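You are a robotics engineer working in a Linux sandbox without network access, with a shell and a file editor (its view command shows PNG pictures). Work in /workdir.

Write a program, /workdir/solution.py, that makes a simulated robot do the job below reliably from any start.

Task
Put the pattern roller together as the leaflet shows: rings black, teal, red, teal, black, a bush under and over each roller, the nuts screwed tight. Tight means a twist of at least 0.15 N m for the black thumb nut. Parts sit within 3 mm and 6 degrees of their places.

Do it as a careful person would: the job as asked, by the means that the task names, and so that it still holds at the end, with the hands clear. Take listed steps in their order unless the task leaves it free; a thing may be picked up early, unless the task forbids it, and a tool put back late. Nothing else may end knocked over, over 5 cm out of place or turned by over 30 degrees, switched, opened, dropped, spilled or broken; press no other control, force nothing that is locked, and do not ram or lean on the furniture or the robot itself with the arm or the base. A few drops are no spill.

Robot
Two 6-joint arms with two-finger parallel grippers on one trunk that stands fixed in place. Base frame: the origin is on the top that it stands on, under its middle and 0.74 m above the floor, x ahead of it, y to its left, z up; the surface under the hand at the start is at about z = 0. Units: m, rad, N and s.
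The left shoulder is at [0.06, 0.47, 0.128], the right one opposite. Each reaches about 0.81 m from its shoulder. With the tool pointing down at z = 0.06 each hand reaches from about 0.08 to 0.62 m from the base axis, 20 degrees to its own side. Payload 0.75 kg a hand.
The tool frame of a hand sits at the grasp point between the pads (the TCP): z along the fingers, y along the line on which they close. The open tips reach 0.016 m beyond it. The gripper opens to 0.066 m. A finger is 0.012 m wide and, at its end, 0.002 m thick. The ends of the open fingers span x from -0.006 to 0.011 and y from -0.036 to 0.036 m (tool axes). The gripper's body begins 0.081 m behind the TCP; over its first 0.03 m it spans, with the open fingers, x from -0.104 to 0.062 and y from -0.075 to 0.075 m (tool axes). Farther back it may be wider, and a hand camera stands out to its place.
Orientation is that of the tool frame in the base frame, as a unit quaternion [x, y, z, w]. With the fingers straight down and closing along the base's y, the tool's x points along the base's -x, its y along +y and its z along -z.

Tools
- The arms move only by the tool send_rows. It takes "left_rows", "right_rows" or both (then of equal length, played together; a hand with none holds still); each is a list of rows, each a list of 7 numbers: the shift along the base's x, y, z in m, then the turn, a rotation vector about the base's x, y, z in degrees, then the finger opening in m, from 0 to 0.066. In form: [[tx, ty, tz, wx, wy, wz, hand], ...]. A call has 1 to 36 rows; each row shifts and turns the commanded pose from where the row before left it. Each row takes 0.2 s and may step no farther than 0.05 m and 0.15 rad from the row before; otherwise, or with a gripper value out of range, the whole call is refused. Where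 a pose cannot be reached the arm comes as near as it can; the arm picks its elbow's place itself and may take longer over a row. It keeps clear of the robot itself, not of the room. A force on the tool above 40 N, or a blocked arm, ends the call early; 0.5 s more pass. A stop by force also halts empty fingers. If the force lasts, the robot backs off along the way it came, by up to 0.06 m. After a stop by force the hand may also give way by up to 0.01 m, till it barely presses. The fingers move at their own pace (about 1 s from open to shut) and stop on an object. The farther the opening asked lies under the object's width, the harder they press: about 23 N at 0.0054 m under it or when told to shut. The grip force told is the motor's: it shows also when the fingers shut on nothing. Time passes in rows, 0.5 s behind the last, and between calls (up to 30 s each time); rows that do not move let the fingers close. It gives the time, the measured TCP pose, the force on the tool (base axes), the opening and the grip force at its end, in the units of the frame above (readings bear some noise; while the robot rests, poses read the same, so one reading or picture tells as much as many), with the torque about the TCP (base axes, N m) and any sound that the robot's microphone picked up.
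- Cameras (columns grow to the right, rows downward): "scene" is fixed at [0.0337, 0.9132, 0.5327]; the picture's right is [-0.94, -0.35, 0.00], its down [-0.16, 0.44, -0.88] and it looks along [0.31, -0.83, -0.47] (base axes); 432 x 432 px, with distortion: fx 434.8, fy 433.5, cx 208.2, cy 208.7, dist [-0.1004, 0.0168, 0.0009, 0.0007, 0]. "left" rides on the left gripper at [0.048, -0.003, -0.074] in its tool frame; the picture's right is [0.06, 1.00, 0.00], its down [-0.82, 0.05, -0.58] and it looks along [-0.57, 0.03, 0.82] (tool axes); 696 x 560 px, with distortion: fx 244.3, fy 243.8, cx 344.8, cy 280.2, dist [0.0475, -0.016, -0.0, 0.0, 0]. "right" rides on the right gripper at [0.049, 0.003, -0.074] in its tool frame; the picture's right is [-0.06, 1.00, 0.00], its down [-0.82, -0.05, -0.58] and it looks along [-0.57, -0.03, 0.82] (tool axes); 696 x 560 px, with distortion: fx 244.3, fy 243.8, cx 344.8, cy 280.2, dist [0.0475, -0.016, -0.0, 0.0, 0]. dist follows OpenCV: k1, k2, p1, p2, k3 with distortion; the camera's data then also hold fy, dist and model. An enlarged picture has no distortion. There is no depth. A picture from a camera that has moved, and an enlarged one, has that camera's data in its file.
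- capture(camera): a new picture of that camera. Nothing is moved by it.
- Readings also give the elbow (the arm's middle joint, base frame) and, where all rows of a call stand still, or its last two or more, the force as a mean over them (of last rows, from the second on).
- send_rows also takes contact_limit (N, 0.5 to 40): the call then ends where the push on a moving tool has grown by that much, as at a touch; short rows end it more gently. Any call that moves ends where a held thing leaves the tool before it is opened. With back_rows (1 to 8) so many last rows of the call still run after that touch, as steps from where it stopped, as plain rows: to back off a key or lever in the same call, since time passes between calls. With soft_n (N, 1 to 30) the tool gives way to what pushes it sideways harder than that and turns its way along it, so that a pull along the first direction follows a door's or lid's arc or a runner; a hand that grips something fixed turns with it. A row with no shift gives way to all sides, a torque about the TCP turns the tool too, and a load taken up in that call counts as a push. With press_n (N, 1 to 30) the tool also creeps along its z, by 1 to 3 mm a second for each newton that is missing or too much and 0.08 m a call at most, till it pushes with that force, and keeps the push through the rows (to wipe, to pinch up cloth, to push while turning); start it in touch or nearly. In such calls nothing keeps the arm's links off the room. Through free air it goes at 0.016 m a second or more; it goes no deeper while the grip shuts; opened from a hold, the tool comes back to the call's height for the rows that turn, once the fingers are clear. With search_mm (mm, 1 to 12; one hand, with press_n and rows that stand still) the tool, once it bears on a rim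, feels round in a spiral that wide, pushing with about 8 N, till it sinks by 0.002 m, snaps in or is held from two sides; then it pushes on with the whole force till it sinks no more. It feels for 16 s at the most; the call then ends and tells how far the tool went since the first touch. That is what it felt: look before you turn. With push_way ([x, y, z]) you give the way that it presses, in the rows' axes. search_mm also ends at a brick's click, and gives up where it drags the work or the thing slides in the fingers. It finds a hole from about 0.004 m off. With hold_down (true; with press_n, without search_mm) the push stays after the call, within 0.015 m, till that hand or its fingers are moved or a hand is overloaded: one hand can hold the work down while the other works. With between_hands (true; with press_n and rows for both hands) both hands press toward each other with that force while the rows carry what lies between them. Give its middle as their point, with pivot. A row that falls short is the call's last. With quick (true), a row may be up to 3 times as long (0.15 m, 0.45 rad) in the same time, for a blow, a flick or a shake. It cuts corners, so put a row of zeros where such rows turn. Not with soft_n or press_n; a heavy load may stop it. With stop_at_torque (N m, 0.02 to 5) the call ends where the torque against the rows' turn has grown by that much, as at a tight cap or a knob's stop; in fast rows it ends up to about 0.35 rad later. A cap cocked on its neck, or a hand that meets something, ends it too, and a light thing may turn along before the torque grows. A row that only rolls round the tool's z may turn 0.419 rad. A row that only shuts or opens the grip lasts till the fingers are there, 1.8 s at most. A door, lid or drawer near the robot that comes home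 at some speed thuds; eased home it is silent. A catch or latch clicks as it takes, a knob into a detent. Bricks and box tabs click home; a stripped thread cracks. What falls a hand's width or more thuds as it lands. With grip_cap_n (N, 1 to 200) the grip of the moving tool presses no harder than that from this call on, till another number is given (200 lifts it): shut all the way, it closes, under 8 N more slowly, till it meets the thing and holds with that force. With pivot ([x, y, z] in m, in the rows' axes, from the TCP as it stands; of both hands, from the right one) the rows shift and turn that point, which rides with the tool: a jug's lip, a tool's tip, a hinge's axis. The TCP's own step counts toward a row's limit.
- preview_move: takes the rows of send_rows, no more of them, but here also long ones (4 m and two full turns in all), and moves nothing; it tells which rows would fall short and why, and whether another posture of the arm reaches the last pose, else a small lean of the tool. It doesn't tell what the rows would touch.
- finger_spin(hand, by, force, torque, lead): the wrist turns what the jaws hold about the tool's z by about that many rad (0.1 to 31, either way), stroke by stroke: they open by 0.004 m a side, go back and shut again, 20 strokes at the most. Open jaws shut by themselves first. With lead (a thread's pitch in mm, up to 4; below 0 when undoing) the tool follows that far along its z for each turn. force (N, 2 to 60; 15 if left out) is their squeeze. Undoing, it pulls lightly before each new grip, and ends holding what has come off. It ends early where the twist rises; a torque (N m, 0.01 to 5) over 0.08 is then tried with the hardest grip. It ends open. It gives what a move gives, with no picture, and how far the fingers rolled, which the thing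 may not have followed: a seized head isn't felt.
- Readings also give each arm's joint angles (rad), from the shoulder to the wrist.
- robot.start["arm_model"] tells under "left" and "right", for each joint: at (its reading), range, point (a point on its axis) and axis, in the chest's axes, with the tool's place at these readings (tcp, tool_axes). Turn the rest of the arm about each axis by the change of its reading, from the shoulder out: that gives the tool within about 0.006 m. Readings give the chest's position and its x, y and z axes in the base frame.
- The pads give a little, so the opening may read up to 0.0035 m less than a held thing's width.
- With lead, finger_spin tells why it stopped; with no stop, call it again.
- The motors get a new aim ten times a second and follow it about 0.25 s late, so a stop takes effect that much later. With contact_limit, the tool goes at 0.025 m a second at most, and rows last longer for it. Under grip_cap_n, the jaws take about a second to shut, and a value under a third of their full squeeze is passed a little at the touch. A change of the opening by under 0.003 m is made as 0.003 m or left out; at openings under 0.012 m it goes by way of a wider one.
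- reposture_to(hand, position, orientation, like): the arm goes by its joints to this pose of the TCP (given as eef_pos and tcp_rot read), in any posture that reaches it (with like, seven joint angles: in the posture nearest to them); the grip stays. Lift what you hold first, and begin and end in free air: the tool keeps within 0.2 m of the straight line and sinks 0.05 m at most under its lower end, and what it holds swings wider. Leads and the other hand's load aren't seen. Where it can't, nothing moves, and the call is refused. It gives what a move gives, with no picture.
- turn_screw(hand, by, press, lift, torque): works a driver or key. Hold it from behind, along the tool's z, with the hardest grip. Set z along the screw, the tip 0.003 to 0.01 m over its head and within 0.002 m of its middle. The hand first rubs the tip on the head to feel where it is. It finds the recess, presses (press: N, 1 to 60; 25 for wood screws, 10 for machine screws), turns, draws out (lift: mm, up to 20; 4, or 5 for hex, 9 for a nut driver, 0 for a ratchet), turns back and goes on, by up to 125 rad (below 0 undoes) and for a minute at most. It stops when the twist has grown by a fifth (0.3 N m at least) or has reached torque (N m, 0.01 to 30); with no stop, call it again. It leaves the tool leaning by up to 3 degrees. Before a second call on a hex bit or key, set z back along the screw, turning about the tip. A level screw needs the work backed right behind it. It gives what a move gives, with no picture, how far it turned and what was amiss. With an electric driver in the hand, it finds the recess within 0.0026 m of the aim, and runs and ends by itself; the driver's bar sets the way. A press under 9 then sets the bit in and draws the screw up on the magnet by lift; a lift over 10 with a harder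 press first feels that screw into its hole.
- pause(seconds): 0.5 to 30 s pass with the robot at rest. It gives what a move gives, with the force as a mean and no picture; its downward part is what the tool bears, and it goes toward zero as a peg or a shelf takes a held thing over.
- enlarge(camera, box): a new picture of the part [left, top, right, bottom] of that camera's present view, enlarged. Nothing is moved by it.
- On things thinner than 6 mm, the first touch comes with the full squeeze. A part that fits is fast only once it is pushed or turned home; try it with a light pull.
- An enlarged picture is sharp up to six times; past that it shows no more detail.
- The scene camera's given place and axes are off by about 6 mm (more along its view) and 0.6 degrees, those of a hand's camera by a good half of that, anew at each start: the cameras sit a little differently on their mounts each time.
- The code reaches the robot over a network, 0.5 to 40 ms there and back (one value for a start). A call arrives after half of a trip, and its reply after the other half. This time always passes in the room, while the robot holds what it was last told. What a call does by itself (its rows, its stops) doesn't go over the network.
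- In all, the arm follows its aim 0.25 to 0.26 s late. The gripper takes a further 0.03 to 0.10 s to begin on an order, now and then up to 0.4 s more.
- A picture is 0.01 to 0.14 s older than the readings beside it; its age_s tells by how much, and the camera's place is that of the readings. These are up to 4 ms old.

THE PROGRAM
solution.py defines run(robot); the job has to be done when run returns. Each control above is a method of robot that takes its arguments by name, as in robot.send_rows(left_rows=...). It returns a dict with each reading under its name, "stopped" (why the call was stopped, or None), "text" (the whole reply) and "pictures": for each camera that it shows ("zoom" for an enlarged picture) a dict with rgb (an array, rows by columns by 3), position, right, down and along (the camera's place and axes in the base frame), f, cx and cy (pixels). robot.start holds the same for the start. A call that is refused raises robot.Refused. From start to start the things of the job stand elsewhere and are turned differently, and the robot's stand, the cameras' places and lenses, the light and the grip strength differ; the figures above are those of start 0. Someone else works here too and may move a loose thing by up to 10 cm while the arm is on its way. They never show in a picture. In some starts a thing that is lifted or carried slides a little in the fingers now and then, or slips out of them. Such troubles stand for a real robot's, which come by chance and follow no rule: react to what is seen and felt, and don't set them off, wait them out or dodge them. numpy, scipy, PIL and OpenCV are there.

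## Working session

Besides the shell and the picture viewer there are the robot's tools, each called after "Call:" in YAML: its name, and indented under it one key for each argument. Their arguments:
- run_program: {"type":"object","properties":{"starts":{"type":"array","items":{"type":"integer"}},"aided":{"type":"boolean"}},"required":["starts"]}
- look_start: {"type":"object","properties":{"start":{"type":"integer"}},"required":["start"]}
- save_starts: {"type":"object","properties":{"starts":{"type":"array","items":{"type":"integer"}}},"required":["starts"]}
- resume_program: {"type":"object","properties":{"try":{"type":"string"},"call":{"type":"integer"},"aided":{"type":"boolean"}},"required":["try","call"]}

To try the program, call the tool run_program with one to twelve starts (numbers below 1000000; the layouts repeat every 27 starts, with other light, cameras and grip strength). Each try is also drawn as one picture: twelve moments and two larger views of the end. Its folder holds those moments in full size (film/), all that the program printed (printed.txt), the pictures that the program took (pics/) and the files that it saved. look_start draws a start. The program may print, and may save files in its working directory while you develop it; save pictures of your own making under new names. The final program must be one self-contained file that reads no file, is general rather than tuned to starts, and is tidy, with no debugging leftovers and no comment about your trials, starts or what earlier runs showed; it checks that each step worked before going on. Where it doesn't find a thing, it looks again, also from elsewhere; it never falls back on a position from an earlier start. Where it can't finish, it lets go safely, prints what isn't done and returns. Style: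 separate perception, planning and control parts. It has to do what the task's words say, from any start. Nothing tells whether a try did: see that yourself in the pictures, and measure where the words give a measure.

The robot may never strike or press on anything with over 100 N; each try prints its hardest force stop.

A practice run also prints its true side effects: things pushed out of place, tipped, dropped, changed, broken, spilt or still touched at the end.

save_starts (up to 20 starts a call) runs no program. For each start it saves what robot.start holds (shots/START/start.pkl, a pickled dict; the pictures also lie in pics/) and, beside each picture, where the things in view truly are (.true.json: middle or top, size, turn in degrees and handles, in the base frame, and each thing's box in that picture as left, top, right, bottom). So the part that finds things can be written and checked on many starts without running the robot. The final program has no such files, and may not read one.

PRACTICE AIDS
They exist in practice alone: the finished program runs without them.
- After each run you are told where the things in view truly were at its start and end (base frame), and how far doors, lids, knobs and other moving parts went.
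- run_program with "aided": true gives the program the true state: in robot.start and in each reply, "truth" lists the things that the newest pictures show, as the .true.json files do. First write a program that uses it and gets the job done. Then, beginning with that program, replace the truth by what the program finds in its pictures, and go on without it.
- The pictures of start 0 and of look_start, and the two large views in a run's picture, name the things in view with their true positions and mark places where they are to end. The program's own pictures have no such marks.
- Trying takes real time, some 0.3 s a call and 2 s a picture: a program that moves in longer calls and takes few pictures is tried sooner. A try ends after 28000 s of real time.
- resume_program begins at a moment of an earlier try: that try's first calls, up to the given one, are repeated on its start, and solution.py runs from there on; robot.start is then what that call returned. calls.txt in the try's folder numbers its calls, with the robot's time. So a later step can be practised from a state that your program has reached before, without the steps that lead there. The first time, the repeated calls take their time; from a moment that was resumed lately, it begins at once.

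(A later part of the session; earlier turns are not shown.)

```bash
cd /workdir && ls && wc -l src/* dev/*.py && cat src/00_head.py src/10_arm.py
```

```text
dev
pics
runs
shots
solution.py
src
start0
  175 src/00_head.py
  155 src/10_arm.py
  200 src/20_fit.py
  139 src/25_shapes.py
   77 src/30_sight.py
  189 src/40_plan.py
  155 src/50_control.py
   51 dev/dims.py
   29 dev/geo1.py
   51 dev/geo2.py
   40 dev/geo3.py
   40 dev/geo4.py
   55 dev/geo5.py
   20 dev/kin.py
   94 dev/lab.py
   27 dev/lagfit.py
   15 dev/mont.py
    5 dev/mv.py
   60 dev/probe.py
   30 dev/quick.py
   28 dev/replay.py
   14 dev/truth.py
 1649 total
"""Assembles the pattern roller: bushes, rings, foam roller, handle, side plate and thumb nuts."""
import os

os.environ.setdefault("OPENBLAS_NUM_THREADS", "1")

import copy
import functools
import itertools
import math
from collections import namedtuple

import cv2
import numpy as np
from scipy.spatial.transform import Rotation

cv2.setNumThreads(1)

MM = 0.001
DEG = math.pi / 180
EX, EY, EZ = np.eye(3)


class Trouble(Exception):
    """A step did not work out."""


# ======================================================================================
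# Geometry
# ======================================================================================

def unit(v):
    v = np.asarray(v, float)
    return v / np.maximum(np.linalg.norm(v, axis=-1, keepdims=True), 1e-12)


def norm(v):
    return float(np.linalg.norm(v))


def cross(a, b):
    return np.array([a[1] * b[2] - a[2] * b[1], a[2] * b[0] - a[0] * b[2], a[0] * b[1] - a[1] * b[0]])


def skew(v):
    return np.array([[0, -v[2], v[1]], [v[2], 0, -v[0]], [-v[1], v[0], 0]])


def turn(v):
    """Rotation matrix of a rotation vector."""
    return cv2.Rodrigues(np.asarray(v, float))[0]


def turn_vector(R):
    """Rotation vector of a rotation matrix."""
    v = np.array([R[2, 1] - R[1, 2], R[0, 2] - R[2, 0], R[1, 0] - R[0, 1]]) / 2
    sine, cosine = norm(v), (np.trace(R) - 1) / 2
    if cosine < -0.99:
        return Rotation.from_matrix(R).as_rotvec()
    return v if sine < 1e-9 else v * math.atan2(sine, cosine) / sine


def angle(a, b):
    return math.atan2(norm(cross(a, b)), float(np.dot(a, b)))


def swing(a, b):
    """Shortest rotation that takes direction a to direction b."""
    axis = cross(a, b)
    if norm(axis) < 1e-9:
        axis = cross(a, EX if abs(unit(a)[0]) < 0.9 else EY)
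    return turn(unit(axis) * angle(a, b))


def pose(p=(0, 0, 0), R=None):
    T = np.eye(4)
    T[:3, 3] = p
    if R is not None:
        T[:3, :3] = R
    return T


def inverse(T):
    return pose(-T[:3, :3].T @ T[:3, 3], T[:3, :3].T)


def apply(T, X):
    return np.asarray(X, float) @ T[:3, :3].T + T[:3, 3]


def shifted(T, d):
    return pose(T[:3, 3] + d, T[:3, :3])


def nudged(T, x, pivot=None):
    """T shifted by x[:3] and turned by x[3:] about the pivot, both in the outer frame's axes."""
    pivot = T[:3, 3] if pivot is None else pivot
    R = turn(x[3:])
    return pose(R @ (T[:3, 3] - pivot) + pivot + x[:3], R @ T[:3, :3])


def gap(A, B):
    """Shift and turn that take pose A to pose B."""
    return np.r_[B[:3, 3] - A[:3, 3], turn_vector(B[:3, :3] @ A[:3, :3].T)]


def spread(shift, rotation):
    """Information matrix of a pose known to within these deviations."""
    return np.diag(1 / np.r_[np.broadcast_to(shift, 3), np.broadcast_to(rotation, 3)] ** 2)


class Cylinder:
    """Solid cylinder along z."""

    def __init__(self, radius, z0, z1, x=0.0, y=0.0):
        self.radius, self.half = radius, (z1 - z0) / 2
        self.centre = np.array([x, y, (z0 + z1) / 2])

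    def distance(self, X):
        d = X - self.centre
        a, b = np.hypot(d[..., 0], d[..., 1]) - self.radius, np.abs(d[..., 2]) - self.half
        return np.hypot(np.maximum(a, 0), np.maximum(b, 0)) + np.minimum(np.maximum(a, b), 0)

    def blocks(self, eye, X, grow):
        """Which of the sight lines from the eye to the points X pass through it."""
        o, d = eye - self.centre, X - eye
        a = d[:, 0] ** 2 + d[:, 1] ** 2 + 1e-15
        b = (d[:, 0] * o[0] + d[:, 1] * o[1]) / a
        disc = b * b - (o[0] ** 2 + o[1] ** 2 - (self.radius + grow) ** 2) / a
        root = np.sqrt(np.maximum(disc, 0))
        dz = np.where(np.abs(d[:, 2]) < 1e-12, 1e-12, d[:, 2])
        t0, t1 = (-self.half - grow - o[2]) / dz, (self.half + grow - o[2]) / dz
        enter, leave = np.maximum(-b - root, np.minimum(t0, t1)), np.minimum(-b + root, np.maximum(t0, t1))
        return (disc > 0) & (np.maximum(enter, 0) < np.minimum(leave, 1))

    def surface(self, step):
        a = np.linspace(0, 2 * math.pi, max(6, int(2 * math.pi * self.radius / step)), endpoint=False)
        rim = np.c_[np.cos(a), np.sin(a), 0 * a] * self.radius
        levels = np.linspace(-self.half, self.half, 2 + int(2 * self.half / step))
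        return np.vstack([rim + z * EZ for z in levels] + [EZ * self.half, -EZ * self.half]) + self.centre


class Box:
    def __init__(self, low, high):
        self.centre, self.half = np.add(high, low) / 2, np.subtract(high, low) / 2

    def distance(self, X):
        d = np.abs(X - self.centre) - self.half
        return np.linalg.norm(np.maximum(d, 0), axis=-1) + np.minimum(d.max(-1), 0)

    def blocks(self, eye, X, grow):
        o, d = eye - self.centre, X - eye
        d = np.where(np.abs(d) < 1e-12, 1e-12, d)
        t0, t1 = (-self.half - grow - o) / d, (self.half + grow - o) / d
        return np.maximum(np.minimum(t0, t1).max(1), 0) < np.minimum(np.maximum(t0, t1).min(1), 1)

    def surface(self, step):
        axes = [np.linspace(-h, h, 2 + int(2 * h / step)) for h in self.half]
        X = np.stack(np.meshgrid(*axes), -1).reshape(-1, 3)
        return X[(np.abs(X) > self.half - 1e-9).any(1)] + self.centre


class Placed:
    """A solid with a pose of its own."""

    def __init__(self, solid, T):
        self.solid, self.T, self.back = solid, T, inverse(T)

    def distance(self, X):
        return self.solid.distance(apply(self.back, X))

    def blocks(self, eye, X, grow):
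        return self.solid.blocks(apply(self.back, eye), apply(self.back, X), grow)

    def surface(self, step):
        return apply(self.T, self.solid.surface(step))


# ======================================================================================
# Arm model
# ======================================================================================

MOVING_JOINTS = [0, 1, 3, 4, 5, 6]


def about_z(a):
    c, s = math.cos(a), math.sin(a)
    return np.array([[c, -s, 0], [s, c, 0], [0, 0, 1]])


def about_y(a):
    c, s = math.cos(a), math.sin(a)
    return np.array([[c, 0, s], [0, 1, 0], [-s, 0, c]])


def wrap(a):
    return (a + math.pi) % (2 * math.pi) - math.pi


class Chain:
    """Ideal kinematics of one arm. Joint angles count right-handed about z, y, y, z, y, z."""

    def __init__(self, model, chest):
        points = np.array(model["point"])[MOVING_JOINTS] + chest
        hand = math.copysign(1, model["axis"][0][2])
        self.signs = np.array([hand, 1, 1, hand, 1, hand])
        self.limits = np.sort(np.array(model["range"])[MOVING_JOINTS] * self.signs[:, None], axis=1)
        at = np.array(model["at"])[MOVING_JOINTS] * self.signs
        self.shoulder = points[1]
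        upper = about_z(at[0]).T @ (points[2] - points[1])
        self.upper, self.lean = norm(upper), math.atan2(upper[0], upper[2]) - at[1]
        self.fore = norm(points[4] - points[2])
        self.tool = norm(np.array(model["tcp"]) + chest - points[4])

    def links(self, q):
        """The elbow, the wrist and the tool's pose."""
        base = about_z(q[0])
        elbow = self.shoulder + base @ about_y(q[1] + self.lean)[:, 2] * self.upper
        fore = base @ about_y(q[1] + q[2])
        wrist = elbow + fore[:, 2] * self.fore
        R = fore @ about_z(q[3]) @ about_y(q[4]) @ about_z(q[5])
        return elbow, wrist, pose(wrist + R[:, 2] * self.tool, R)

    def forward(self, q):
        return self.links(q)[2]

    def solve(self, T, near=None):
        """Joint angles for a tool pose, elbow up and wrist unflipped; None if it is out of reach."""
        w = T[:3, 3] - T[:3, 2] * self.tool - self.shoulder
        d = norm(w)
        if not abs(self.upper - self.fore) + 0.05 < d < self.upper + self.fore:
            return None
        waist, aim = math.atan2(w[1], w[0]), math.atan2(math.hypot(w[0], w[1]), w[2])
        upper = aim - math.acos((self.upper ** 2 + d * d - self.fore ** 2) / (2 * self.upper * d))
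        fore = aim + math.acos((self.fore ** 2 + d * d - self.upper ** 2) / (2 * self.fore * d))
        W = (about_z(waist) @ about_y(fore)).T @ T[:3, :3]
        q = np.array([waist, upper - self.lean, fore - upper + self.lean, math.atan2(W[1, 2], W[0, 2]),
                      math.acos(max(-1.0, min(1.0, W[2, 2]))), math.atan2(W[2, 1], -W[2, 0])])
        return q if near is None else near + wrap(q - near)

    def margin(self, q):
        """How far the joints are from their nearest end."""
        return float(min((q - self.limits[:, 0]).min(), (self.limits[:, 1] - q).min()))

    def axes(self, q):
        """A point on each joint's axis, and the axes."""
        elbow, wrist, T = self.links(q)
        base = about_z(q[0])
        fore = base @ about_y(q[1] + q[2])
        points = np.array([self.shoulder, self.shoulder, elbow, wrist, wrist, wrist])
        return points, np.array([EZ, base[:, 1], base[:, 1], fore[:, 2], fore @ about_z(q[3])[:, 1], T[:3, 2]])


class Kinematics:
    """Where the tool truly is for given joint readings. It learns from measured camera poses."""

    DOUBT = np.r_[0.01, 0.03, 0.04, 0.05, 0.05, 0.09, 30 * MM, 30 * MM, 6 * MM, 0.012, 0.012, 0.1,
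                  [1.5 * MM] * 3, [0.007] * 3]
    UNMODELLED = np.linalg.inv(spread(0.9 * MM, 0.003))
    LEAST_BEND, LEAST_PITCH, LEAST_MARGIN = 0.16, 0.3, 0.04

    def __init__(self, chain, mount):
        self.chain, self.mount = chain, mount
        self.restart(pose())

    def restart(self, stand):
        """Forgets what was learnt. stand is the robot's base in the world."""
        self.stand, self.samples = stand, []
        self.covariance = np.diag(self.DOUBT ** 2)
        self.set_errors(np.zeros(18))

    def set_errors(self, errors):
        self.errors, self.offset = errors, errors[:6]
        self.base = nudged(self.stand, errors[6:12], apply(self.stand, self.chain.shoulder))
        self.tip = nudged(pose(), errors[12:])
        self.from_base, self.from_tip = inverse(self.base), inverse(self.tip)

    def tool(self, q):
        return self.base @ self.chain.forward(q + self.offset) @ self.tip

    def camera(self, q):
        return self.tool(q) @ self.mount

    def links(self, q):
        """The shoulder, the elbow, the wrist and the tool's pose."""
        elbow, wrist, T = self.chain.links(q + self.offset)
        return (*apply(self.base, [self.chain.shoulder, elbow, wrist]), self.base @ T @ self.tip)

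    def solve(self, T):
        """Joint readings that put the tool at T; None where the arm can't work there."""
        q = self.chain.solve(self.from_base @ T @ self.from_tip)
        if q is None:
            return None
        q = wrap(q - self.offset)
        return q if self.ease(q) > 0 else None

    def ease(self, q):
        """How far a posture is from the joints' ends, a stretched elbow and a straight wrist."""
        bend = q[2] + min(self.offset[2], 0) - self.chain.lean
        return min(self.chain.margin(q) - self.LEAST_MARGIN, bend - self.LEAST_BEND, q[4] - self.LEAST_PITCH)

    def slopes(self, q):
        """How the camera's pose changes with each error."""
        points, axes = self.chain.axes(q + self.offset)
        points, axes, T = apply(self.base, points), axes @ self.base[:3, :3].T, self.tool(q)
        eye, R = apply(T, self.mount[:3, 3]), T[:3, :3]
        J = np.zeros((6, 18))
        J[:3, :6], J[3:, :6] = np.cross(axes, eye - points).T, axes.T
        J[:, 6:12] = np.eye(6)
        J[:3, 9:12] = -skew(eye - points[0])
        J[:3, 12:15], J[:3, 15:], J[3:, 15:] = R, -skew(eye - T[:3, 3]) @ R, R
        return J

    def doubt(self, q):
        """Covariance of the camera's pose."""
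        J = self.slopes(q)
        return J @ self.covariance @ J.T + self.UNMODELLED

    def learn(self, q, camera, information):
        weight = np.linalg.inv(np.linalg.inv(information + spread(0.05, 0.3)) + self.UNMODELLED)
        self.samples.append((q, camera, weight))
        for _ in range(3 if len(self.samples) < 8 else 1):
            H = np.diag(self.DOUBT ** -2.0)
            pull = -H @ self.errors
            for at, seen, W in self.samples:
                J, miss = self.slopes(at), gap(self.camera(at), seen)
                if len(self.samples) > 5:
                    W = W / (1 + miss @ W @ miss / 25)
                H, pull = H + J.T @ W @ J, pull + J.T @ W @ miss
            self.covariance = np.linalg.inv(H)
            self.set_errors(self.errors + self.covariance @ pull)
```

```bash
cd /workdir && cat src/20_fit.py src/25_shapes.py
```

```text
# ======================================================================================
# Perception: fitting a shape's edges to a picture
# ======================================================================================

# A cue weighs the log colours so that the sum is higher inside an edge than outside it.
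ANY = (0, 0, 0)
LIGHT, DARK = (0.3, 0.4, 0.3), (-0.3, -0.4, -0.3)
BLUE, TEAL, RED, YELLOW, WHITE = (-1, 0, 1), (-1, 1, 0), (1, -1, 0), (0.7, 0.7, -1.4), (-0.2, 0, 1.2)


def edge_rows(X, along, outward, cue):
    """Edge samples as rows of point, direction, way out of the shape, and cue."""
    n = len(X)
    return np.hstack([X] + [np.broadcast_to(np.asarray(v, float), (n, 3)) for v in (along, outward, cue)])


def line(a, b, outward, cue, step):
    a, b = np.asarray(a, float), np.asarray(b, float)
    n = max(2, int(norm(b - a) / step))
    return edge_rows(a + np.outer((np.arange(n) + 0.5) / n, b - a), unit(b - a), outward, cue)


def arc(centre, radius, cue, step, start=0.0, sweep=2 * math.pi):
    n = max(int(2.5 * sweep), int(radius * sweep / step), 1)
    a = start + (np.arange(n) + 0.5) / n * sweep
    out = np.c_[np.cos(a), np.sin(a), 0 * a]
    return edge_rows(centre + radius * out, np.c_[-out[:, 1], out[:, 0], 0 * a], out, cue)


def facing(eye, x, y, radius):
    """Bearing of the eye from an upright cylinder, and half the angle of wall that it sees."""
    d = math.hypot(eye[0] - x, eye[1] - y)
    return math.atan2(eye[1] - y, eye[0] - x), math.acos(min(1.0, radius / max(d, 1e-9)))


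def limbs(eye, radius, z0, z1, cue, step, x=0.0, y=0.0):
    """The two outlines of an upright cylinder's wall."""
    bearing, half = facing(eye, x, y, radius)
    rows = [np.zeros((0, 12))]
    for side in (-1, 1) if half > 0.05 else ():
        out = np.array([math.cos(bearing + side * half), math.sin(bearing + side * half), 0])
        foot = np.array([x, y, 0]) + radius * out
        rows.append(line(foot + z0 * EZ, foot + z1 * EZ, out, cue, step))
    return np.vstack(rows)


def box_edges(eye, box, cue, step, crease=ANY):
    """The outline of a box, and the creases between the faces that the eye sees."""
    rows = [np.zeros((0, 12))]
    for i in range(3):
        j, k = (i + 1) % 3, (i + 2) % 3
        for sj, sk in itertools.product((-1, 1), repeat=2):
            seen = [s * (eye[m] - box.centre[m]) > box.half[m] for m, s in ((j, sj), (k, sk))]
            if not any(seen) or (all(seen) and crease is None):
                continue
            out = np.zeros(3)
            out[[j, k]] = sj, sk
            middle, reach = box.centre + out * box.half, np.eye(3)[i] * box.half
            rows.append(line(middle - reach, middle + reach, out, crease if all(seen) else cue, step))
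    return np.vstack(rows)


def stadium(half_length, radius, z, cue, step):
    """Outline of a plate with round ends that lies along y."""
    rows = [line((s * radius, -half_length, z), (s * radius, half_length, z), s * EX, cue, step) for s in (-1, 1)]
    rows += [arc(np.array([0, s * half_length, z]), radius, cue, step, (1 - s) * math.pi / 2, math.pi) for s in (-1, 1)]
    return np.vstack(rows)


class View:
    """A picture with its lens and its camera's pose (x right, y down, z ahead)."""

    def __init__(self, picture, T=None):
        self.rgb = np.ascontiguousarray(picture["rgb"][..., :3])
        self.focal = np.array([picture["f"], picture.get("fy", picture["f"])], float)
        self.middle = np.array([picture["cx"], picture["cy"]], float)
        self.bend = np.array(picture.get("dist", (0, 0))[:2], float)
        self.size = np.array(self.rgb.shape[1::-1])
        axes = np.c_[picture["right"], picture["down"], picture["along"]]
        self.told = pose(picture["position"], Rotation.from_matrix(axes).as_matrix())
        self.T = self.told if T is None else T
        self.log = np.log(cv2.GaussianBlur(self.rgb.astype(np.float32), (0, 0), 0.8) + 14)
        self.free = np.ones(self.rgb.shape[:2], np.uint8)

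    @property
    def eye(self):
        return self.T[:3, 3]

    def project(self, X):
        v = (X - self.eye) @ self.T[:3, :3]
        x = v[..., :2] / np.maximum(v[..., 2:], 1e-4)
        r2 = np.minimum((x * x).sum(-1, keepdims=True), 4.0)
        return x * (1 + self.bend[0] * r2 + self.bend[1] * r2 * r2) * self.focal + self.middle

    def ray(self, uv):
        x = bent = (np.asarray(uv, float) - self.middle) / self.focal
        for _ in range(5):
            r2 = (x * x).sum(-1, keepdims=True)
            x = bent / (1 + self.bend[0] * r2 + self.bend[1] * r2 * r2)
        return unit(np.concatenate([x, np.ones_like(x[..., :1])], -1)) @ self.T[:3, :3].T

    def on_level(self, uv, z):
        d = self.ray(uv)
        return self.eye + d * (z - self.eye[2]) / np.minimum(d[..., 2:], -1e-3)

    def pixel_size(self, X):
        return max(float((X - self.eye) @ self.T[:3, 2]), 0.02) / self.focal[0]

    def shows(self, uv, margin=3):
        """Which pixels lie in the picture and aren't covered by the hand."""
        inside = ((uv >= margin) & (uv < self.size - margin)).all(-1)
        at = np.clip(uv, 0, self.size - 1).astype(int)
        return inside & (self.free[at[..., 1], at[..., 0]] > 0)

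    def sample(self, uv):
        uv = uv.astype(np.float32)
        return cv2.remap(self.log, uv[..., 0], uv[..., 1], cv2.INTER_LINEAR, borderMode=cv2.BORDER_REPLICATE)


class Sighting:
    """A shape's visible edge samples in one view, each with the likeliest picture edges near it."""

    def __init__(self, view, shape, T, reach, screens):
        eye = apply(inverse(T), view.eye)
        rows = shape.edges(eye, shape.spacing * view.pixel_size(T[:3, 3]))
        X = apply(T, rows[:, :3])
        uv = view.project(X)
        keep = view.shows(uv)
        rows, X, uv = rows[keep], X[keep], uv[keep]
        keep = np.ones(len(X), bool)
        for solid in shape.solids:
            keep &= ~solid.blocks(eye, rows[:, :3], -0.25 * MM)
        short = X + unit(view.eye - X) * 3 * MM
        for solid in screens:
            keep &= ~solid.blocks(view.eye, short, 0.7 * MM)
        rows, X, uv = rows[keep], X[keep], uv[keep]
        along = unit(view.project(X + 1e-4 * rows[:, 3:6] @ T[:3, :3].T) - uv)
        normal = np.c_[along[:, 1], -along[:, 0]]
        outward = view.project(X + 1e-4 * rows[:, 6:9] @ T[:3, :3].T) - uv
        normal *= np.where((normal * outward).sum(1) < 0, -1, 1)[:, None]
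        self.view, self.points, self.uv, self.normal = view, rows[:, :3], uv, normal
        self.offset, self.strength = np.zeros((2, 0, 3))
        if len(X):
            self.offset, self.strength = self.search(along, rows[:, 9:], reach, shape.contrast)

    def search(self, along, cue, reach, contrast):
        steps = np.arange(-reach - 2, reach + 3.0)
        track = self.uv[:, None] + steps[:, None] * self.normal[:, None]
        colour = sum(self.view.sample(track + t * along[:, None]) for t in (-1.5, 0, 1.5)) / 3
        drop = colour[:, :-2] - colour[:, 2:]
        slope = np.where(cue.any(1)[:, None], np.einsum("nmc,nc->nm", drop, cue), 0.6 * np.linalg.norm(drop, axis=2))
        before, at, after = slope[:, :-2], slope[:, 1:-1], slope[:, 2:]
        peak = (at >= before) & (at > after) & (at > 0.25 * contrast) & self.view.shows(track[:, 2:-2], 1)
        strength = np.where(peak, at * at / (at * at + contrast * contrast), 0)
        strength *= np.sqrt(np.maximum(at, 0) / np.maximum(np.where(peak, at, 0).max(1, keepdims=True), 1e-6)).clip(0, 1)
        offset = steps[2:-2] + 0.5 * (before - after) / np.minimum(before - 2 * at + after, -1e-6)
        best = np.argsort(-strength * (1 - 0.3 * (steps[2:-2] / reach) ** 2), axis=1)[:, :3]
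        return np.take_along_axis(np.where(peak, offset, 0), best, 1), np.take_along_axis(strength, best, 1)

    def match(self, T, tolerance):
        """How far each sample is from its picture edge with the shape at T, and the weight of that."""
        moved = ((self.view.project(apply(T, self.points)) - self.uv) * self.normal).sum(1)
        miss = self.offset - moved[:, None]
        weight = self.strength / (1 + (miss / tolerance) ** 2) ** 2
        best = weight.argmax(1)[:, None]
        return np.take_along_axis(miss, best, 1)[:, 0], np.take_along_axis(weight, best, 1)[:, 0]

    def slopes(self, T, pivot):
        X = apply(T, self.points)
        uv = self.view.project(X)
        by_shift = np.stack([((self.view.project(X + 1e-5 * e) - uv) * self.normal).sum(1) for e in np.eye(3)], 1) * 1e5
        return np.hstack([by_shift, np.cross(X - pivot, by_shift)])


# score: mean support of the visible edge samples; information: about the pivot, without the prior
Fit = namedtuple("Fit", "T score count information")


def fit_shape(views, shape, T, prior, reaches, screens=(), expected=None, pivot=None):
    """Refines a shape's pose, searching for its edges ever closer (reaches, in pixels)."""
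    expected = T if expected is None else expected
    anchor = np.zeros(3) if pivot is None else apply(inverse(expected), pivot)
    information, sightings = np.zeros((6, 6)), []
    for reach in reaches:
        sightings = [s for s in (Sighting(v, shape, T, int(reach), screens) for v in views) if len(s.points)]
        if sum(len(s.points) for s in sightings) < 8:
            return Fit(T, 0.0, 0, np.zeros((6, 6)))
        slopes = np.vstack([s.slopes(T, apply(T, anchor)) for s in sightings])
        for tolerance in np.maximum(reach * np.array([0.8, 0.55, 0.4, 0.3]), 1.0):
            miss, weight = np.hstack([s.match(T, tolerance) for s in sightings])
            weighted = slopes.T * weight / tolerance ** 2
            information = weighted @ slopes
            pull = np.r_[apply(expected, anchor) - apply(T, anchor), gap(T, expected)[3:]]
            T = nudged(T, np.linalg.solve(information + prior, weighted @ miss + prior @ pull), apply(T, anchor))
    if not sightings:
        return Fit(T, 0.0, 0, information)
    weight = np.hstack([s.match(T, 2.0)[1] for s in sightings])
    return Fit(T, float(weight.mean()), len(weight), information)


# ======================================================================================
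# Perception: what the things look like
# ======================================================================================
# The world frame has its origin on the table under the cage's middle rod, with y toward the end rod.

PITCH = 53 * MM
BOARD_TOP, JIG_TOP, CAGE_FLOOR, SHOULDER, TIP = 14 * MM, 36 * MM, 41 * MM, 156 * MM, 168 * MM
END_ROD, MIDDLE_ROD, POST = PITCH, 0.0, -PITCH
BOARD = Box((-0.145, -0.44, 0), (0.185, 0.40, BOARD_TOP))
JIG = Box((-0.036, -0.09, BOARD_TOP), (0.036, 0.09, JIG_TOP))
SQUARE_POST = Box((-5.7 * MM, POST - 5.7 * MM, CAGE_FLOOR), (5.7 * MM, POST + 5.7 * MM, SHOULDER))
RODS = [Cylinder(4 * MM, CAGE_FLOOR, SHOULDER, 0, y) for y in (END_ROD, MIDDLE_ROD)]
STUDS = [Cylinder(3 * MM, SHOULDER, TIP, 0, y) for y in (END_ROD, MIDDLE_ROD, POST)]


def slab_outline(eye, z0, z1, cue, step):
    """Outline of a side plate that lies between two levels."""
    near, far = (z1, z0) if eye[2] > (z0 + z1) / 2 else (z0, z1)
    rows = stadium(PITCH, 20 * MM, near, cue, step)
    rows[((eye - rows[:, :3]) * rows[:, 6:9]).sum(1) > 0, 2] = far
    return rows


class Bench:
    """The board with the jig and the cage in it."""

    spacing, contrast = 7, 0.1
    solids = [JIG, SQUARE_POST, *RODS]

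    def __init__(self, board=True, cage=True):
        self.board, self.cage = board, cage

    def edges(self, eye, step):
        rows = [slab_outline(eye, JIG_TOP, CAGE_FLOOR, BLUE, 0.7 * step)]
        if self.board:
            corners = [BOARD.centre + BOARD.half * (x, y, 1) for x, y in ((-1, -1), (1, -1), (1, 1), (-1, 1))]
            rows += [line(corners[i - 1], corners[i], out, LIGHT, 1.5 * step) for i, out in enumerate((-EX, -EY, EX, EY))]
        if self.cage:
            rows += [box_edges(eye, JIG, YELLOW, step, None), box_edges(eye, SQUARE_POST, ANY, step, None)]
            rows += [limbs(eye, 4 * MM, CAGE_FLOOR, SHOULDER, ANY, step, 0, y) for y in (END_ROD, MIDDLE_ROD)]
        return np.vstack(rows)


class Fingers:
    """The two fingers in the tool frame. Their corners are given as x, y beyond the pad, z in mm."""

    spacing, contrast, solids = 5, 0.15, []
    TIP_NEAR, TIP_FAR, TIP_OUT = (8.15, -0.1, 16), (-1.74, -0.1, 16), (8.15, 1.6, 16)
    ROOT_FAR, ROOT_OUT = (-20.7, 5.17, -35), (16.1, 19.7, -25)
    BLADE = [TIP_NEAR, TIP_FAR, TIP_OUT, ROOT_OUT, ROOT_FAR, (-28, 7, -55), (16, 7, -45)]
    BASE = [ROOT_OUT, (19, 31, -36), (27, 33, -46), (28, 42, -66), (28, 7, -66), (-28, 7, -55), (-28, 7, -78), (-28, 42, -78)]

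    def __init__(self, opening):
        self.opening = opening

    def corners(self, corners, side):
        return (np.array(corners) * MM + EY * self.opening / 2) * (1, side, 1)

    def edges(self, eye, step):
        rows = []
        for side in (-1, 1):
            near, far, out, root_far, root_out = self.corners(
                [self.TIP_NEAR, self.TIP_FAR, self.TIP_OUT, self.ROOT_FAR, self.ROOT_OUT], side)
            rows += [line(0.9 * near + 0.1 * far, 0.9 * far + 0.1 * near, -side * EY, DARK, 1 * MM),
                     line(0.97 * far + 0.03 * root_far, root_far, -side * EY, DARK, 1.8 * MM),
                     line(0.95 * out + 0.05 * root_out, root_out, EX, DARK, 1.5 * MM)]
        return np.vstack(rows)

    def mask(self, view, tool):
        """Marks what the hand hides in a picture of its own camera."""
        rail = np.array([(x, y, z) for x in (-0.03, 0.033) for y in (-0.078, 0.078) for z in (-0.080, -0.11)])
        bodies = [self.corners(body, side) for body in (self.BLADE, self.BASE) for side in (-1, 1)]
        for corners in bodies + [rail]:
            mix = np.linspace(0, 1, 9)[:, None, None, None]
            X = apply(tool, (mix * corners[:, None] + (1 - mix) * corners[None]).reshape(-1, 3))
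            X = X[(X - view.eye) @ view.T[:3, 2] > 4 * MM]
            if len(X) > 2:
                outline = cv2.convexHull(np.clip(view.project(X), -4000, 4000).astype(np.int32))
                cv2.fillConvexPoly(view.free, outline, 0)
        view.free = cv2.erode(view.free, np.ones((3 + 2 * int(view.focal[0] / 160),) * 2, np.uint8))


class Turned:
    """A round part with a bore along z, made of steps (radius, bottom, top) about its middle."""

    spacing = 4

    def __init__(self, name, steps, bore, cue, contrast=0.1, relief=0.0, blind=False):
        self.name, self.bore, self.cue, self.contrast, self.blind = name, bore * MM, cue, contrast, blind
        self.steps = np.array(steps) * MM
        self.relief = relief * MM
        self.radius, self.height = self.steps[:, 0].max() + self.relief, np.ptp(self.steps[:, 1:])
        self.solids = [Cylinder(*step) for step in self.steps]
        self.hull = [Cylinder(r + self.relief, z0, z1) for r, z0, z1 in self.steps]

    def edges(self, eye, step):
        rows = []
        for radius, z0, z1 in self.steps:
            bearing, half = facing(eye, 0, 0, radius)
            if not self.relief:
                rows.append(limbs(eye, radius, z0, z1, self.cue, step))
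            for z, way in ((z0, -1), (z1, 1)):
                if (eye[2] - z) * way > 0:
                    rows.append(arc(z * EZ, radius, self.cue, step, bearing + half, 2 * math.pi - 2 * half))
                    rows.append(arc(z * EZ, radius, ANY, step, bearing - half, 2 * half))
                elif half > 0.05:
                    rim = arc(z * EZ, radius, self.cue, step * (2 if self.relief else 1), bearing - half, 2 * half)
                    rim[:, 8] = way
                    rows.append(rim)
        for way in (-1,) if self.blind else (-1, 1):
            if eye[2] * way > self.height / 2:
                rows.append(arc(way * self.height / 2 * EZ, self.bore, DARK, step / 2))
        return np.vstack(rows)


def ring(name, height, cue, contrast=0.1):
    return Turned(name, [(25, -height / 2, height / 2)], 4.5, cue, contrast, relief=2)


BUSH = Turned("white bush", [(11, -4.5, 4.5)], 4.5, WHITE)
BLACK_RING, TEAL_RING, RED_RING = ring("black ring", 13, DARK), ring("teal ring", 17, TEAL), ring("red ring", 36, RED)
FOAM = Turned("foam roller", [(24, -48, 48)], 4.5, YELLOW)
NUT = Turned("thumb nut", [(12, -10, 3), (8, 3, 10)], 3.2, DARK, blind=True)


class SidePlate:
    name, spacing, contrast, height, bore = "side plate", 5, 0.1, 5 * MM, 3.3 * MM
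    solids = hull = [Box((-0.02, -PITCH, -height / 2), (0.02, PITCH, height / 2)),
                     Cylinder(0.02, -height / 2, height / 2, 0, PITCH), Cylinder(0.02, -height / 2, height / 2, 0, -PITCH)]

    def edges(self, eye, step):
        face = math.copysign(self.height / 2, eye[2])
        holes = [arc(np.array([0, y, face]), self.bore, ANY, step / 2) for y in (-PITCH, 0, PITCH)]
        return np.vstack([slab_outline(eye, -self.height / 2, self.height / 2, BLUE, step), *holes])


PLATE = SidePlate()
```

```bash
cd /workdir && cat src/30_sight.py src/40_plan.py
```

```text
# ======================================================================================
# Perception: where the cameras are
# ======================================================================================

def patches(view, mask, level, least=6):
    """The connected patches of a mask, each as its pixels and their places on a level."""
    count, labels, stats, _ = cv2.connectedComponentsWithStats(mask.astype(np.uint8) & view.free)
    for label in range(1, count):
        x, y, width, height, area = stats[label]
        if area >= least:
            uv = np.argwhere(labels[y:y + height, x:x + width] == label)[:, ::-1] + (x, y)
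            yield uv, view.on_level(uv[::1 + len(uv) // 600], level)


def extent(X):
    """Middle, long direction, length and width of points on a level."""
    (x, y), (a, b), turned = cv2.minAreaRect((X[:, :2] / MM).astype(np.float32))
    bearing = turned * DEG + (0 if a > b else math.pi / 2)
    return np.array([x * MM, y * MM, X[0, 2]]), bearing, max(a, b) * MM, min(a, b) * MM


def plate_guesses(view, level):
    """Poses of the blue patches that could be side plates."""
    blue = cv2.morphologyEx((view.log @ np.float32(BLUE) > 0.33).astype(np.uint8), cv2.MORPH_CLOSE, np.ones((7, 7)))
    for _, X in patches(view, blue, level, 100):
        middle, bearing, length, width = extent(X)
        if 0.09 < length < 0.2 and 0.025 < width < 0.07:
            yield pose(middle, about_z(wrap(2 * (bearing - math.pi / 2)) / 2))


def reaches_for(view, covariance, place):
    """Search widths in pixels, from what this doubt about a pose calls for down to a few."""
    blur = math.sqrt(np.trace(covariance[:3, :3])) / view.pixel_size(place)
    blur += math.sqrt(np.trace(covariance[3:, 3:])) * view.focal[0]
    return [r for r in (40, 24, 13, 7) if r < 2.2 * blur] + [4, 3]


def fit_bench(view, T, covariance, screens=()):
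    prior, reaches = np.linalg.inv(covariance), reaches_for(view, covariance, T[:3, 3])
    coarse = fit_shape([view], Bench(cage=False), T, prior, [r for r in reaches if r > 7], screens, pivot=view.eye)
    return fit_shape([view], Bench(), coarse.T, prior, [r for r in reaches if r <= 7], screens, T, view.eye)


def find_bench(view):
    """The bench's pose in a view whose own pose is only roughly known, or None."""
    fits = [fit_bench(view, shifted(guess, -CAGE_FLOOR * EZ) @ pose(R=about_z(flip)), np.linalg.inv(spread(0.015, 0.05)))
            for guess in plate_guesses(view, CAGE_FLOOR) for flip in (0, math.pi)]
    best = max(fits, key=lambda fit: fit.score * min(fit.count, 150), default=None)
    return best if best and best.score > 0.5 and best.count > 80 else None


def register(view, screens=()):
    """Corrects a hand view's pose by the bench that it shows, and teaches that to the arm's model."""
    model = view.hand.model
    view.T = model.camera(view.q)
    fit = fit_bench(view, pose(), 2 * model.doubt(view.q), screens)
    if (fit.score < 0.5 or fit.count < 30) and len(model.samples) < 4:
        fit = find_bench(view) or fit
    if fit.score < 0.5 or fit.count < 30:
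        return False
    view.T = inverse(fit.T) @ view.T
    model.learn(view.q, view.T, 2 * fit.information)
    return True


def find_mount(views, told_mount):
    """The camera's pose in the tool frame, from where the fingers show in its pictures; or None."""
    mounts = []
    for view in views:
        local = copy.copy(view)
        local.T, local.free = told_mount, np.ones_like(view.free)
        fit = fit_shape([local], Fingers(view.opening), pose(), spread(6 * MM, 0.004), [30, 15, 6, 3], pivot=local.eye)
        if fit.score > 0.6:
            mounts.append(gap(told_mount, inverse(fit.T) @ told_mount))
    return nudged(told_mount, np.median(mounts, axis=0)) if mounts else None


# ======================================================================================
# Planning: free space and ways through it
# ======================================================================================

WIDE_OPEN = 0.066
DOWN = np.diag([-1.0, 1.0, -1.0])
FAR = 30 * MM

FLOORS = [Box((-0.6, -1.5, -0.5), (0.5, 1.5, 0)), BOARD]
LEAFLET = Placed(Box((0, -0.235, 0), (0.3, 0.215, 0.32)), pose((0.2, 0, 0), about_y(29.5 * DEG)))
SURROUNDINGS = [Box((0.39, -1.5, 0), (0.9, 1.5, 1)), Box((0.21, -0.235, 0), (0.5, 0.215, 0.02)), LEAFLET,
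                Box((-0.04, -0.56, 0), (0.08, -0.5, 0.035)), Box((-0.3, -1.2, 0), (0.4, -0.56, 0.1)),
                Box((-0.3, 0.58, 0), (0.4, 1.2, 0.1))]
FIXTURES = [JIG, Box((-0.02, -0.073, JIG_TOP), (0.02, 0.073, CAGE_FLOOR)), Box((-0.085, -0.345, 0), (-0.045, -0.325, 0.055)),
            *[Box((0.096, y - 5 * MM, 0), (0.153, y + 5 * MM, 0.026)) for y in (-0.0345, 0.0345)]]
POSTS = [SQUARE_POST, *RODS, *STUDS]


def tool_axes(yaw, pitch=0.0):
    """The tool pointing down, tipped away from its camera by pitch and turned about the vertical by yaw."""
    return about_z(yaw) @ about_y(-pitch) @ DOWN


class Cluster:
    """Small spheres that stand for a piece of the hand or its load, in the tool frame."""

    def __init__(self, centres, radius):
        self.centres, self.radius = np.asarray(centres), radius
        self.hub = (self.centres.min(0) + self.centres.max(0)) / 2
        self.reach = np.linalg.norm(self.centres - self.hub, axis=1).max() + radius


def block(low, high, radius=9 * MM):
    inner = Box(np.multiply(low, MM) + 0.7 * radius, np.multiply(high, MM) - 0.7 * radius)
    return Cluster(inner.surface(1.9 * radius), radius)


GRIPPER_BODY = [block((-30, -78, -112), (35, -26, -78)), block((-30, -26, -112), (35, 26, -78)),
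                block((-30, 26, -112), (35, 78, -78)), block((30, -15, -102), (66, 15, -64)),
                block((-107, -37, -162), (-30, 37, -90)), Cluster([(0, 0, -0.13), (0, 0, -0.165), (0, 0, -0.2)], 0.048)]
# Cross sections of a finger in mm: z, then x from and to, then y beyond the pad from and to.
FINGER_SECTIONS = np.array([(-78, -28, 28, 7, 42), (-55, -28, 28, 7, 36), (-38, -22, 21, 5, 31),
                            (-25, -17, 16.1, 4, 19.7), (16, -2.5, 8.5, 0, 2)])


@functools.lru_cache(maxsize=64)
def finger_clusters(opening):
    clusters = []
    for levels, radius in (((16, 12, 8, 4, 0, -5), 0.0), ((-10, -16, -22, -29, -36), 1 * MM), ((-44, -53, -62, -72), 2 * MM)):
        points = []
        for z in levels:
            x0, x1, y0, y1 = (np.interp(z, FINGER_SECTIONS[:, 0], column) for column in FINGER_SECTIONS.T[1:])
            across, out = np.linspace(x0, x1, 3 + int((x1 - x0) / 12)), np.linspace(y0, y1, 2 + int((y1 - y0) / 9))
            points += [(x, y, z) for x in across for y in out if x in (x0, x1) or y in (y0, y1)]
        points = np.array(points) * MM + EY * opening / 2
        clusters += [Cluster(points * (1, side, 1), radius) for side in (-1, 1)]
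    return clusters


def load_clusters(shape, held):
    return [Cluster(apply(held, solid.surface(7 * MM)), 0.0) for solid in shape.hull]


def clearance(tools, clusters, solids):
    """The least distance between the clusters and the solids at each tool pose, up to FAR."""
    tools = np.asarray(tools).reshape(-1, 4, 4)
    R, p = tools[:, :3, :3].transpose(0, 2, 1), tools[:, None, :3, 3]
    hubs, reaches = np.array([c.hub for c in clusters]) @ R + p, np.array([c.reach for c in clusters])
    room = np.full(len(tools), FAR)
    for solid in solids:
        near = solid.distance(hubs) - reaches < room[:, None]
        for k in np.flatnonzero(near.any(0)):
            at = np.flatnonzero(near[:, k])
            distance = solid.distance(clusters[k].centres @ R[at] + p[at]).min(1) - clusters[k].radius
            room[at] = np.minimum(room[at], distance)
    return room


class Space:
    """The room that one arm has among these solids, with its fingers so far open and this load."""

    TRAVEL_ROOM = 16 * MM

    def __init__(self, model, solids, opening, load=()):
        foot = apply(model.base, model.chain.shoulder)[:2]
        trunk = model.base[:2, 3]
        self.model, self.opening = model, opening
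        self.solids = [*solids, *SURROUNDINGS, Cylinder(0.06, 0, 0.06, *trunk), Cylinder(0.04, 0, 1, *trunk),
                       Cylinder(0.075, 0, 0.18, *foot), Cylinder(0.115, 0, 0.02, *foot)]
        self.clusters = [*finger_clusters(round(opening, 3)), *GRIPPER_BODY, *load]

    def room(self, postures, floors=True):
        """The clearance of the hand, its load and the forearm in each posture."""
        links = [self.model.links(q) for q in postures]
        room = clearance([link[3] for link in links], self.clusters, self.solids + (FLOORS if floors else []))
        share = np.linspace(0.3, 1, 7)[:, None]
        forearms = np.array([elbow + share * (wrist - elbow) for _, elbow, wrist, _ in links])
        if forearms[..., 2].min() < 0.25 or forearms[..., 0].max() > 0.2:
            for solid in self.solids[:-2]:
                room = np.minimum(room, solid.distance(forearms).min(1) - 0.04)
        return room

    def way(self, stops, step):
        """Postures along straight lines in joint space, about this far apart at the hand."""
        postures = []
        for a, b in zip(stops, stops[1:]):
            count = 1 + int(stride(a, b) / step)
            postures += [a + (b - a) * (i + 1) / count for i in range(count)]
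        return postures

    def is_clear(self, stops, end_room):
        """Whether a way keeps its distance; near its ends it needs little more room than they have."""
        for step in (0.05, 0.009):
            postures = self.way(stops, step)
            need = np.full(len(postures), self.TRAVEL_ROOM)
            for end, room in zip((stops[0], stops[-1]), end_room):
                need = np.minimum(need, [room - 1.5 * MM + 0.12 * stride(q, end) for q in postures])
            if (self.room(postures) < need).any():
                return False
        return True

    def route(self, start, goal):
        """Postures to stop by on a clear way from start to goal."""
        end_room = self.room([start, goal])
        if self.is_clear([start, goal], end_room):
            return [start, goal]
        chance, trials = np.random.default_rng(0), []
        for lift in itertools.product((0, 0.04, 0.08, 0.14, 0.22), repeat=2):
            trials.append([self.raised(q, height) for q, height in zip((start, goal), lift) if height])
            middle = (start + goal) / 2
            trials.append([self.raised(q, height) for q, height in zip((start, middle, goal), (lift[0], max(lift) + 0.06, lift[1])) if height])
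        trials.sort(key=lambda vias: sum(map(stride, [start, *vias], [*vias, goal])))
        for _ in range(120):
            trials.append([self.raised(start + (goal - start) * share + chance.normal(size=6) * (0.1, 0.1, 0.15, 0.1, 0.2, 0.3),
                                       chance.uniform(0.03, 0.25)) for share in chance.uniform((0, 0.6), (0.4, 1))])
        for vias in trials:
            if vias and all(self.model.ease(q) > 0 for q in vias) and self.is_clear([start, *vias, goal], end_room):
                return [start, *vias, goal]
        raise Trouble("there is no clear way")

    def raised(self, q, height):
        """A posture with the hand higher up; where the arm is too short for that, it swings up."""
        T = self.model.tool(q)
        for share in (1, 0.6, 0.3):
            lifted = self.model.solve(shifted(T, share * height * EZ))
            if lifted is not None and np.abs(lifted - q).max() < 1.5:
                q, height = lifted, (1 - share) * height
                break
        radius = max(norm((T[:3, 3] - self.model.links(q)[0])[:2]), 0.25)
        return q - np.array([0, height / radius, 0, 0, 0, 0])


def stride(a, b):
    """Roughly how far the hand's outermost parts move between two postures."""
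    return norm((a - b) * (0.55, 0.5, 0.42, 0.22, 0.24, 0.13))


def hidden_share(eye, points, solids):
    """The share of these points that the solids hide from the eye."""
    hidden = np.zeros(len(points), bool)
    for solid in solids:
        hidden |= solid.blocks(eye, points, 2 * MM)
    return hidden.mean()


def viewpoint(space, now, points, screens, distance, earlier=(), pitches=(-25, 0, 25)):
    """A posture near the present one from which the camera sees these points, from a direction unlike the earlier."""
    target, options = points.mean(0), []
    for yaw, pitch, back in itertools.product(range(-180, 180, 20), pitches, (0, 0.04, 0.09, 0.15)):
        R = tool_axes(yaw * DEG, pitch * DEG)
        T = pose(target - R @ (0.15 * back, 0, distance + back), R)
        q = space.model.solve(T)
        if q is not None:
            eye = apply(T, space.model.mount[:3, 3])
            likeness = sum(max(0.0, 0.75 - angle(eye - target, other - target)) for other in earlier)
            cost = 0.5 * stride(q, now) + 4 * back + 1.5 * likeness + 0.4 * max(0.0, 0.2 - space.model.ease(q))
            options.append((cost + 0.3 * max(0.0, angle(eye - target, EZ) - 0.6), q, eye))
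    options.sort(key=lambda option: option[0])
    best = (math.inf, None)
    for first in range(0, len(options), 16):
        batch = options[first:first + 16]
        for (cost, q, eye), room in zip(batch, space.room([option[1] for option in batch])):
            if room > 18 * MM and cost < best[0]:
                best = min(best, (cost + 2 * hidden_share(eye, points, screens), q), key=lambda option: option[0])
    if best[1] is None:
        raise Trouble("there is nowhere to look from")
    return best[1]
```

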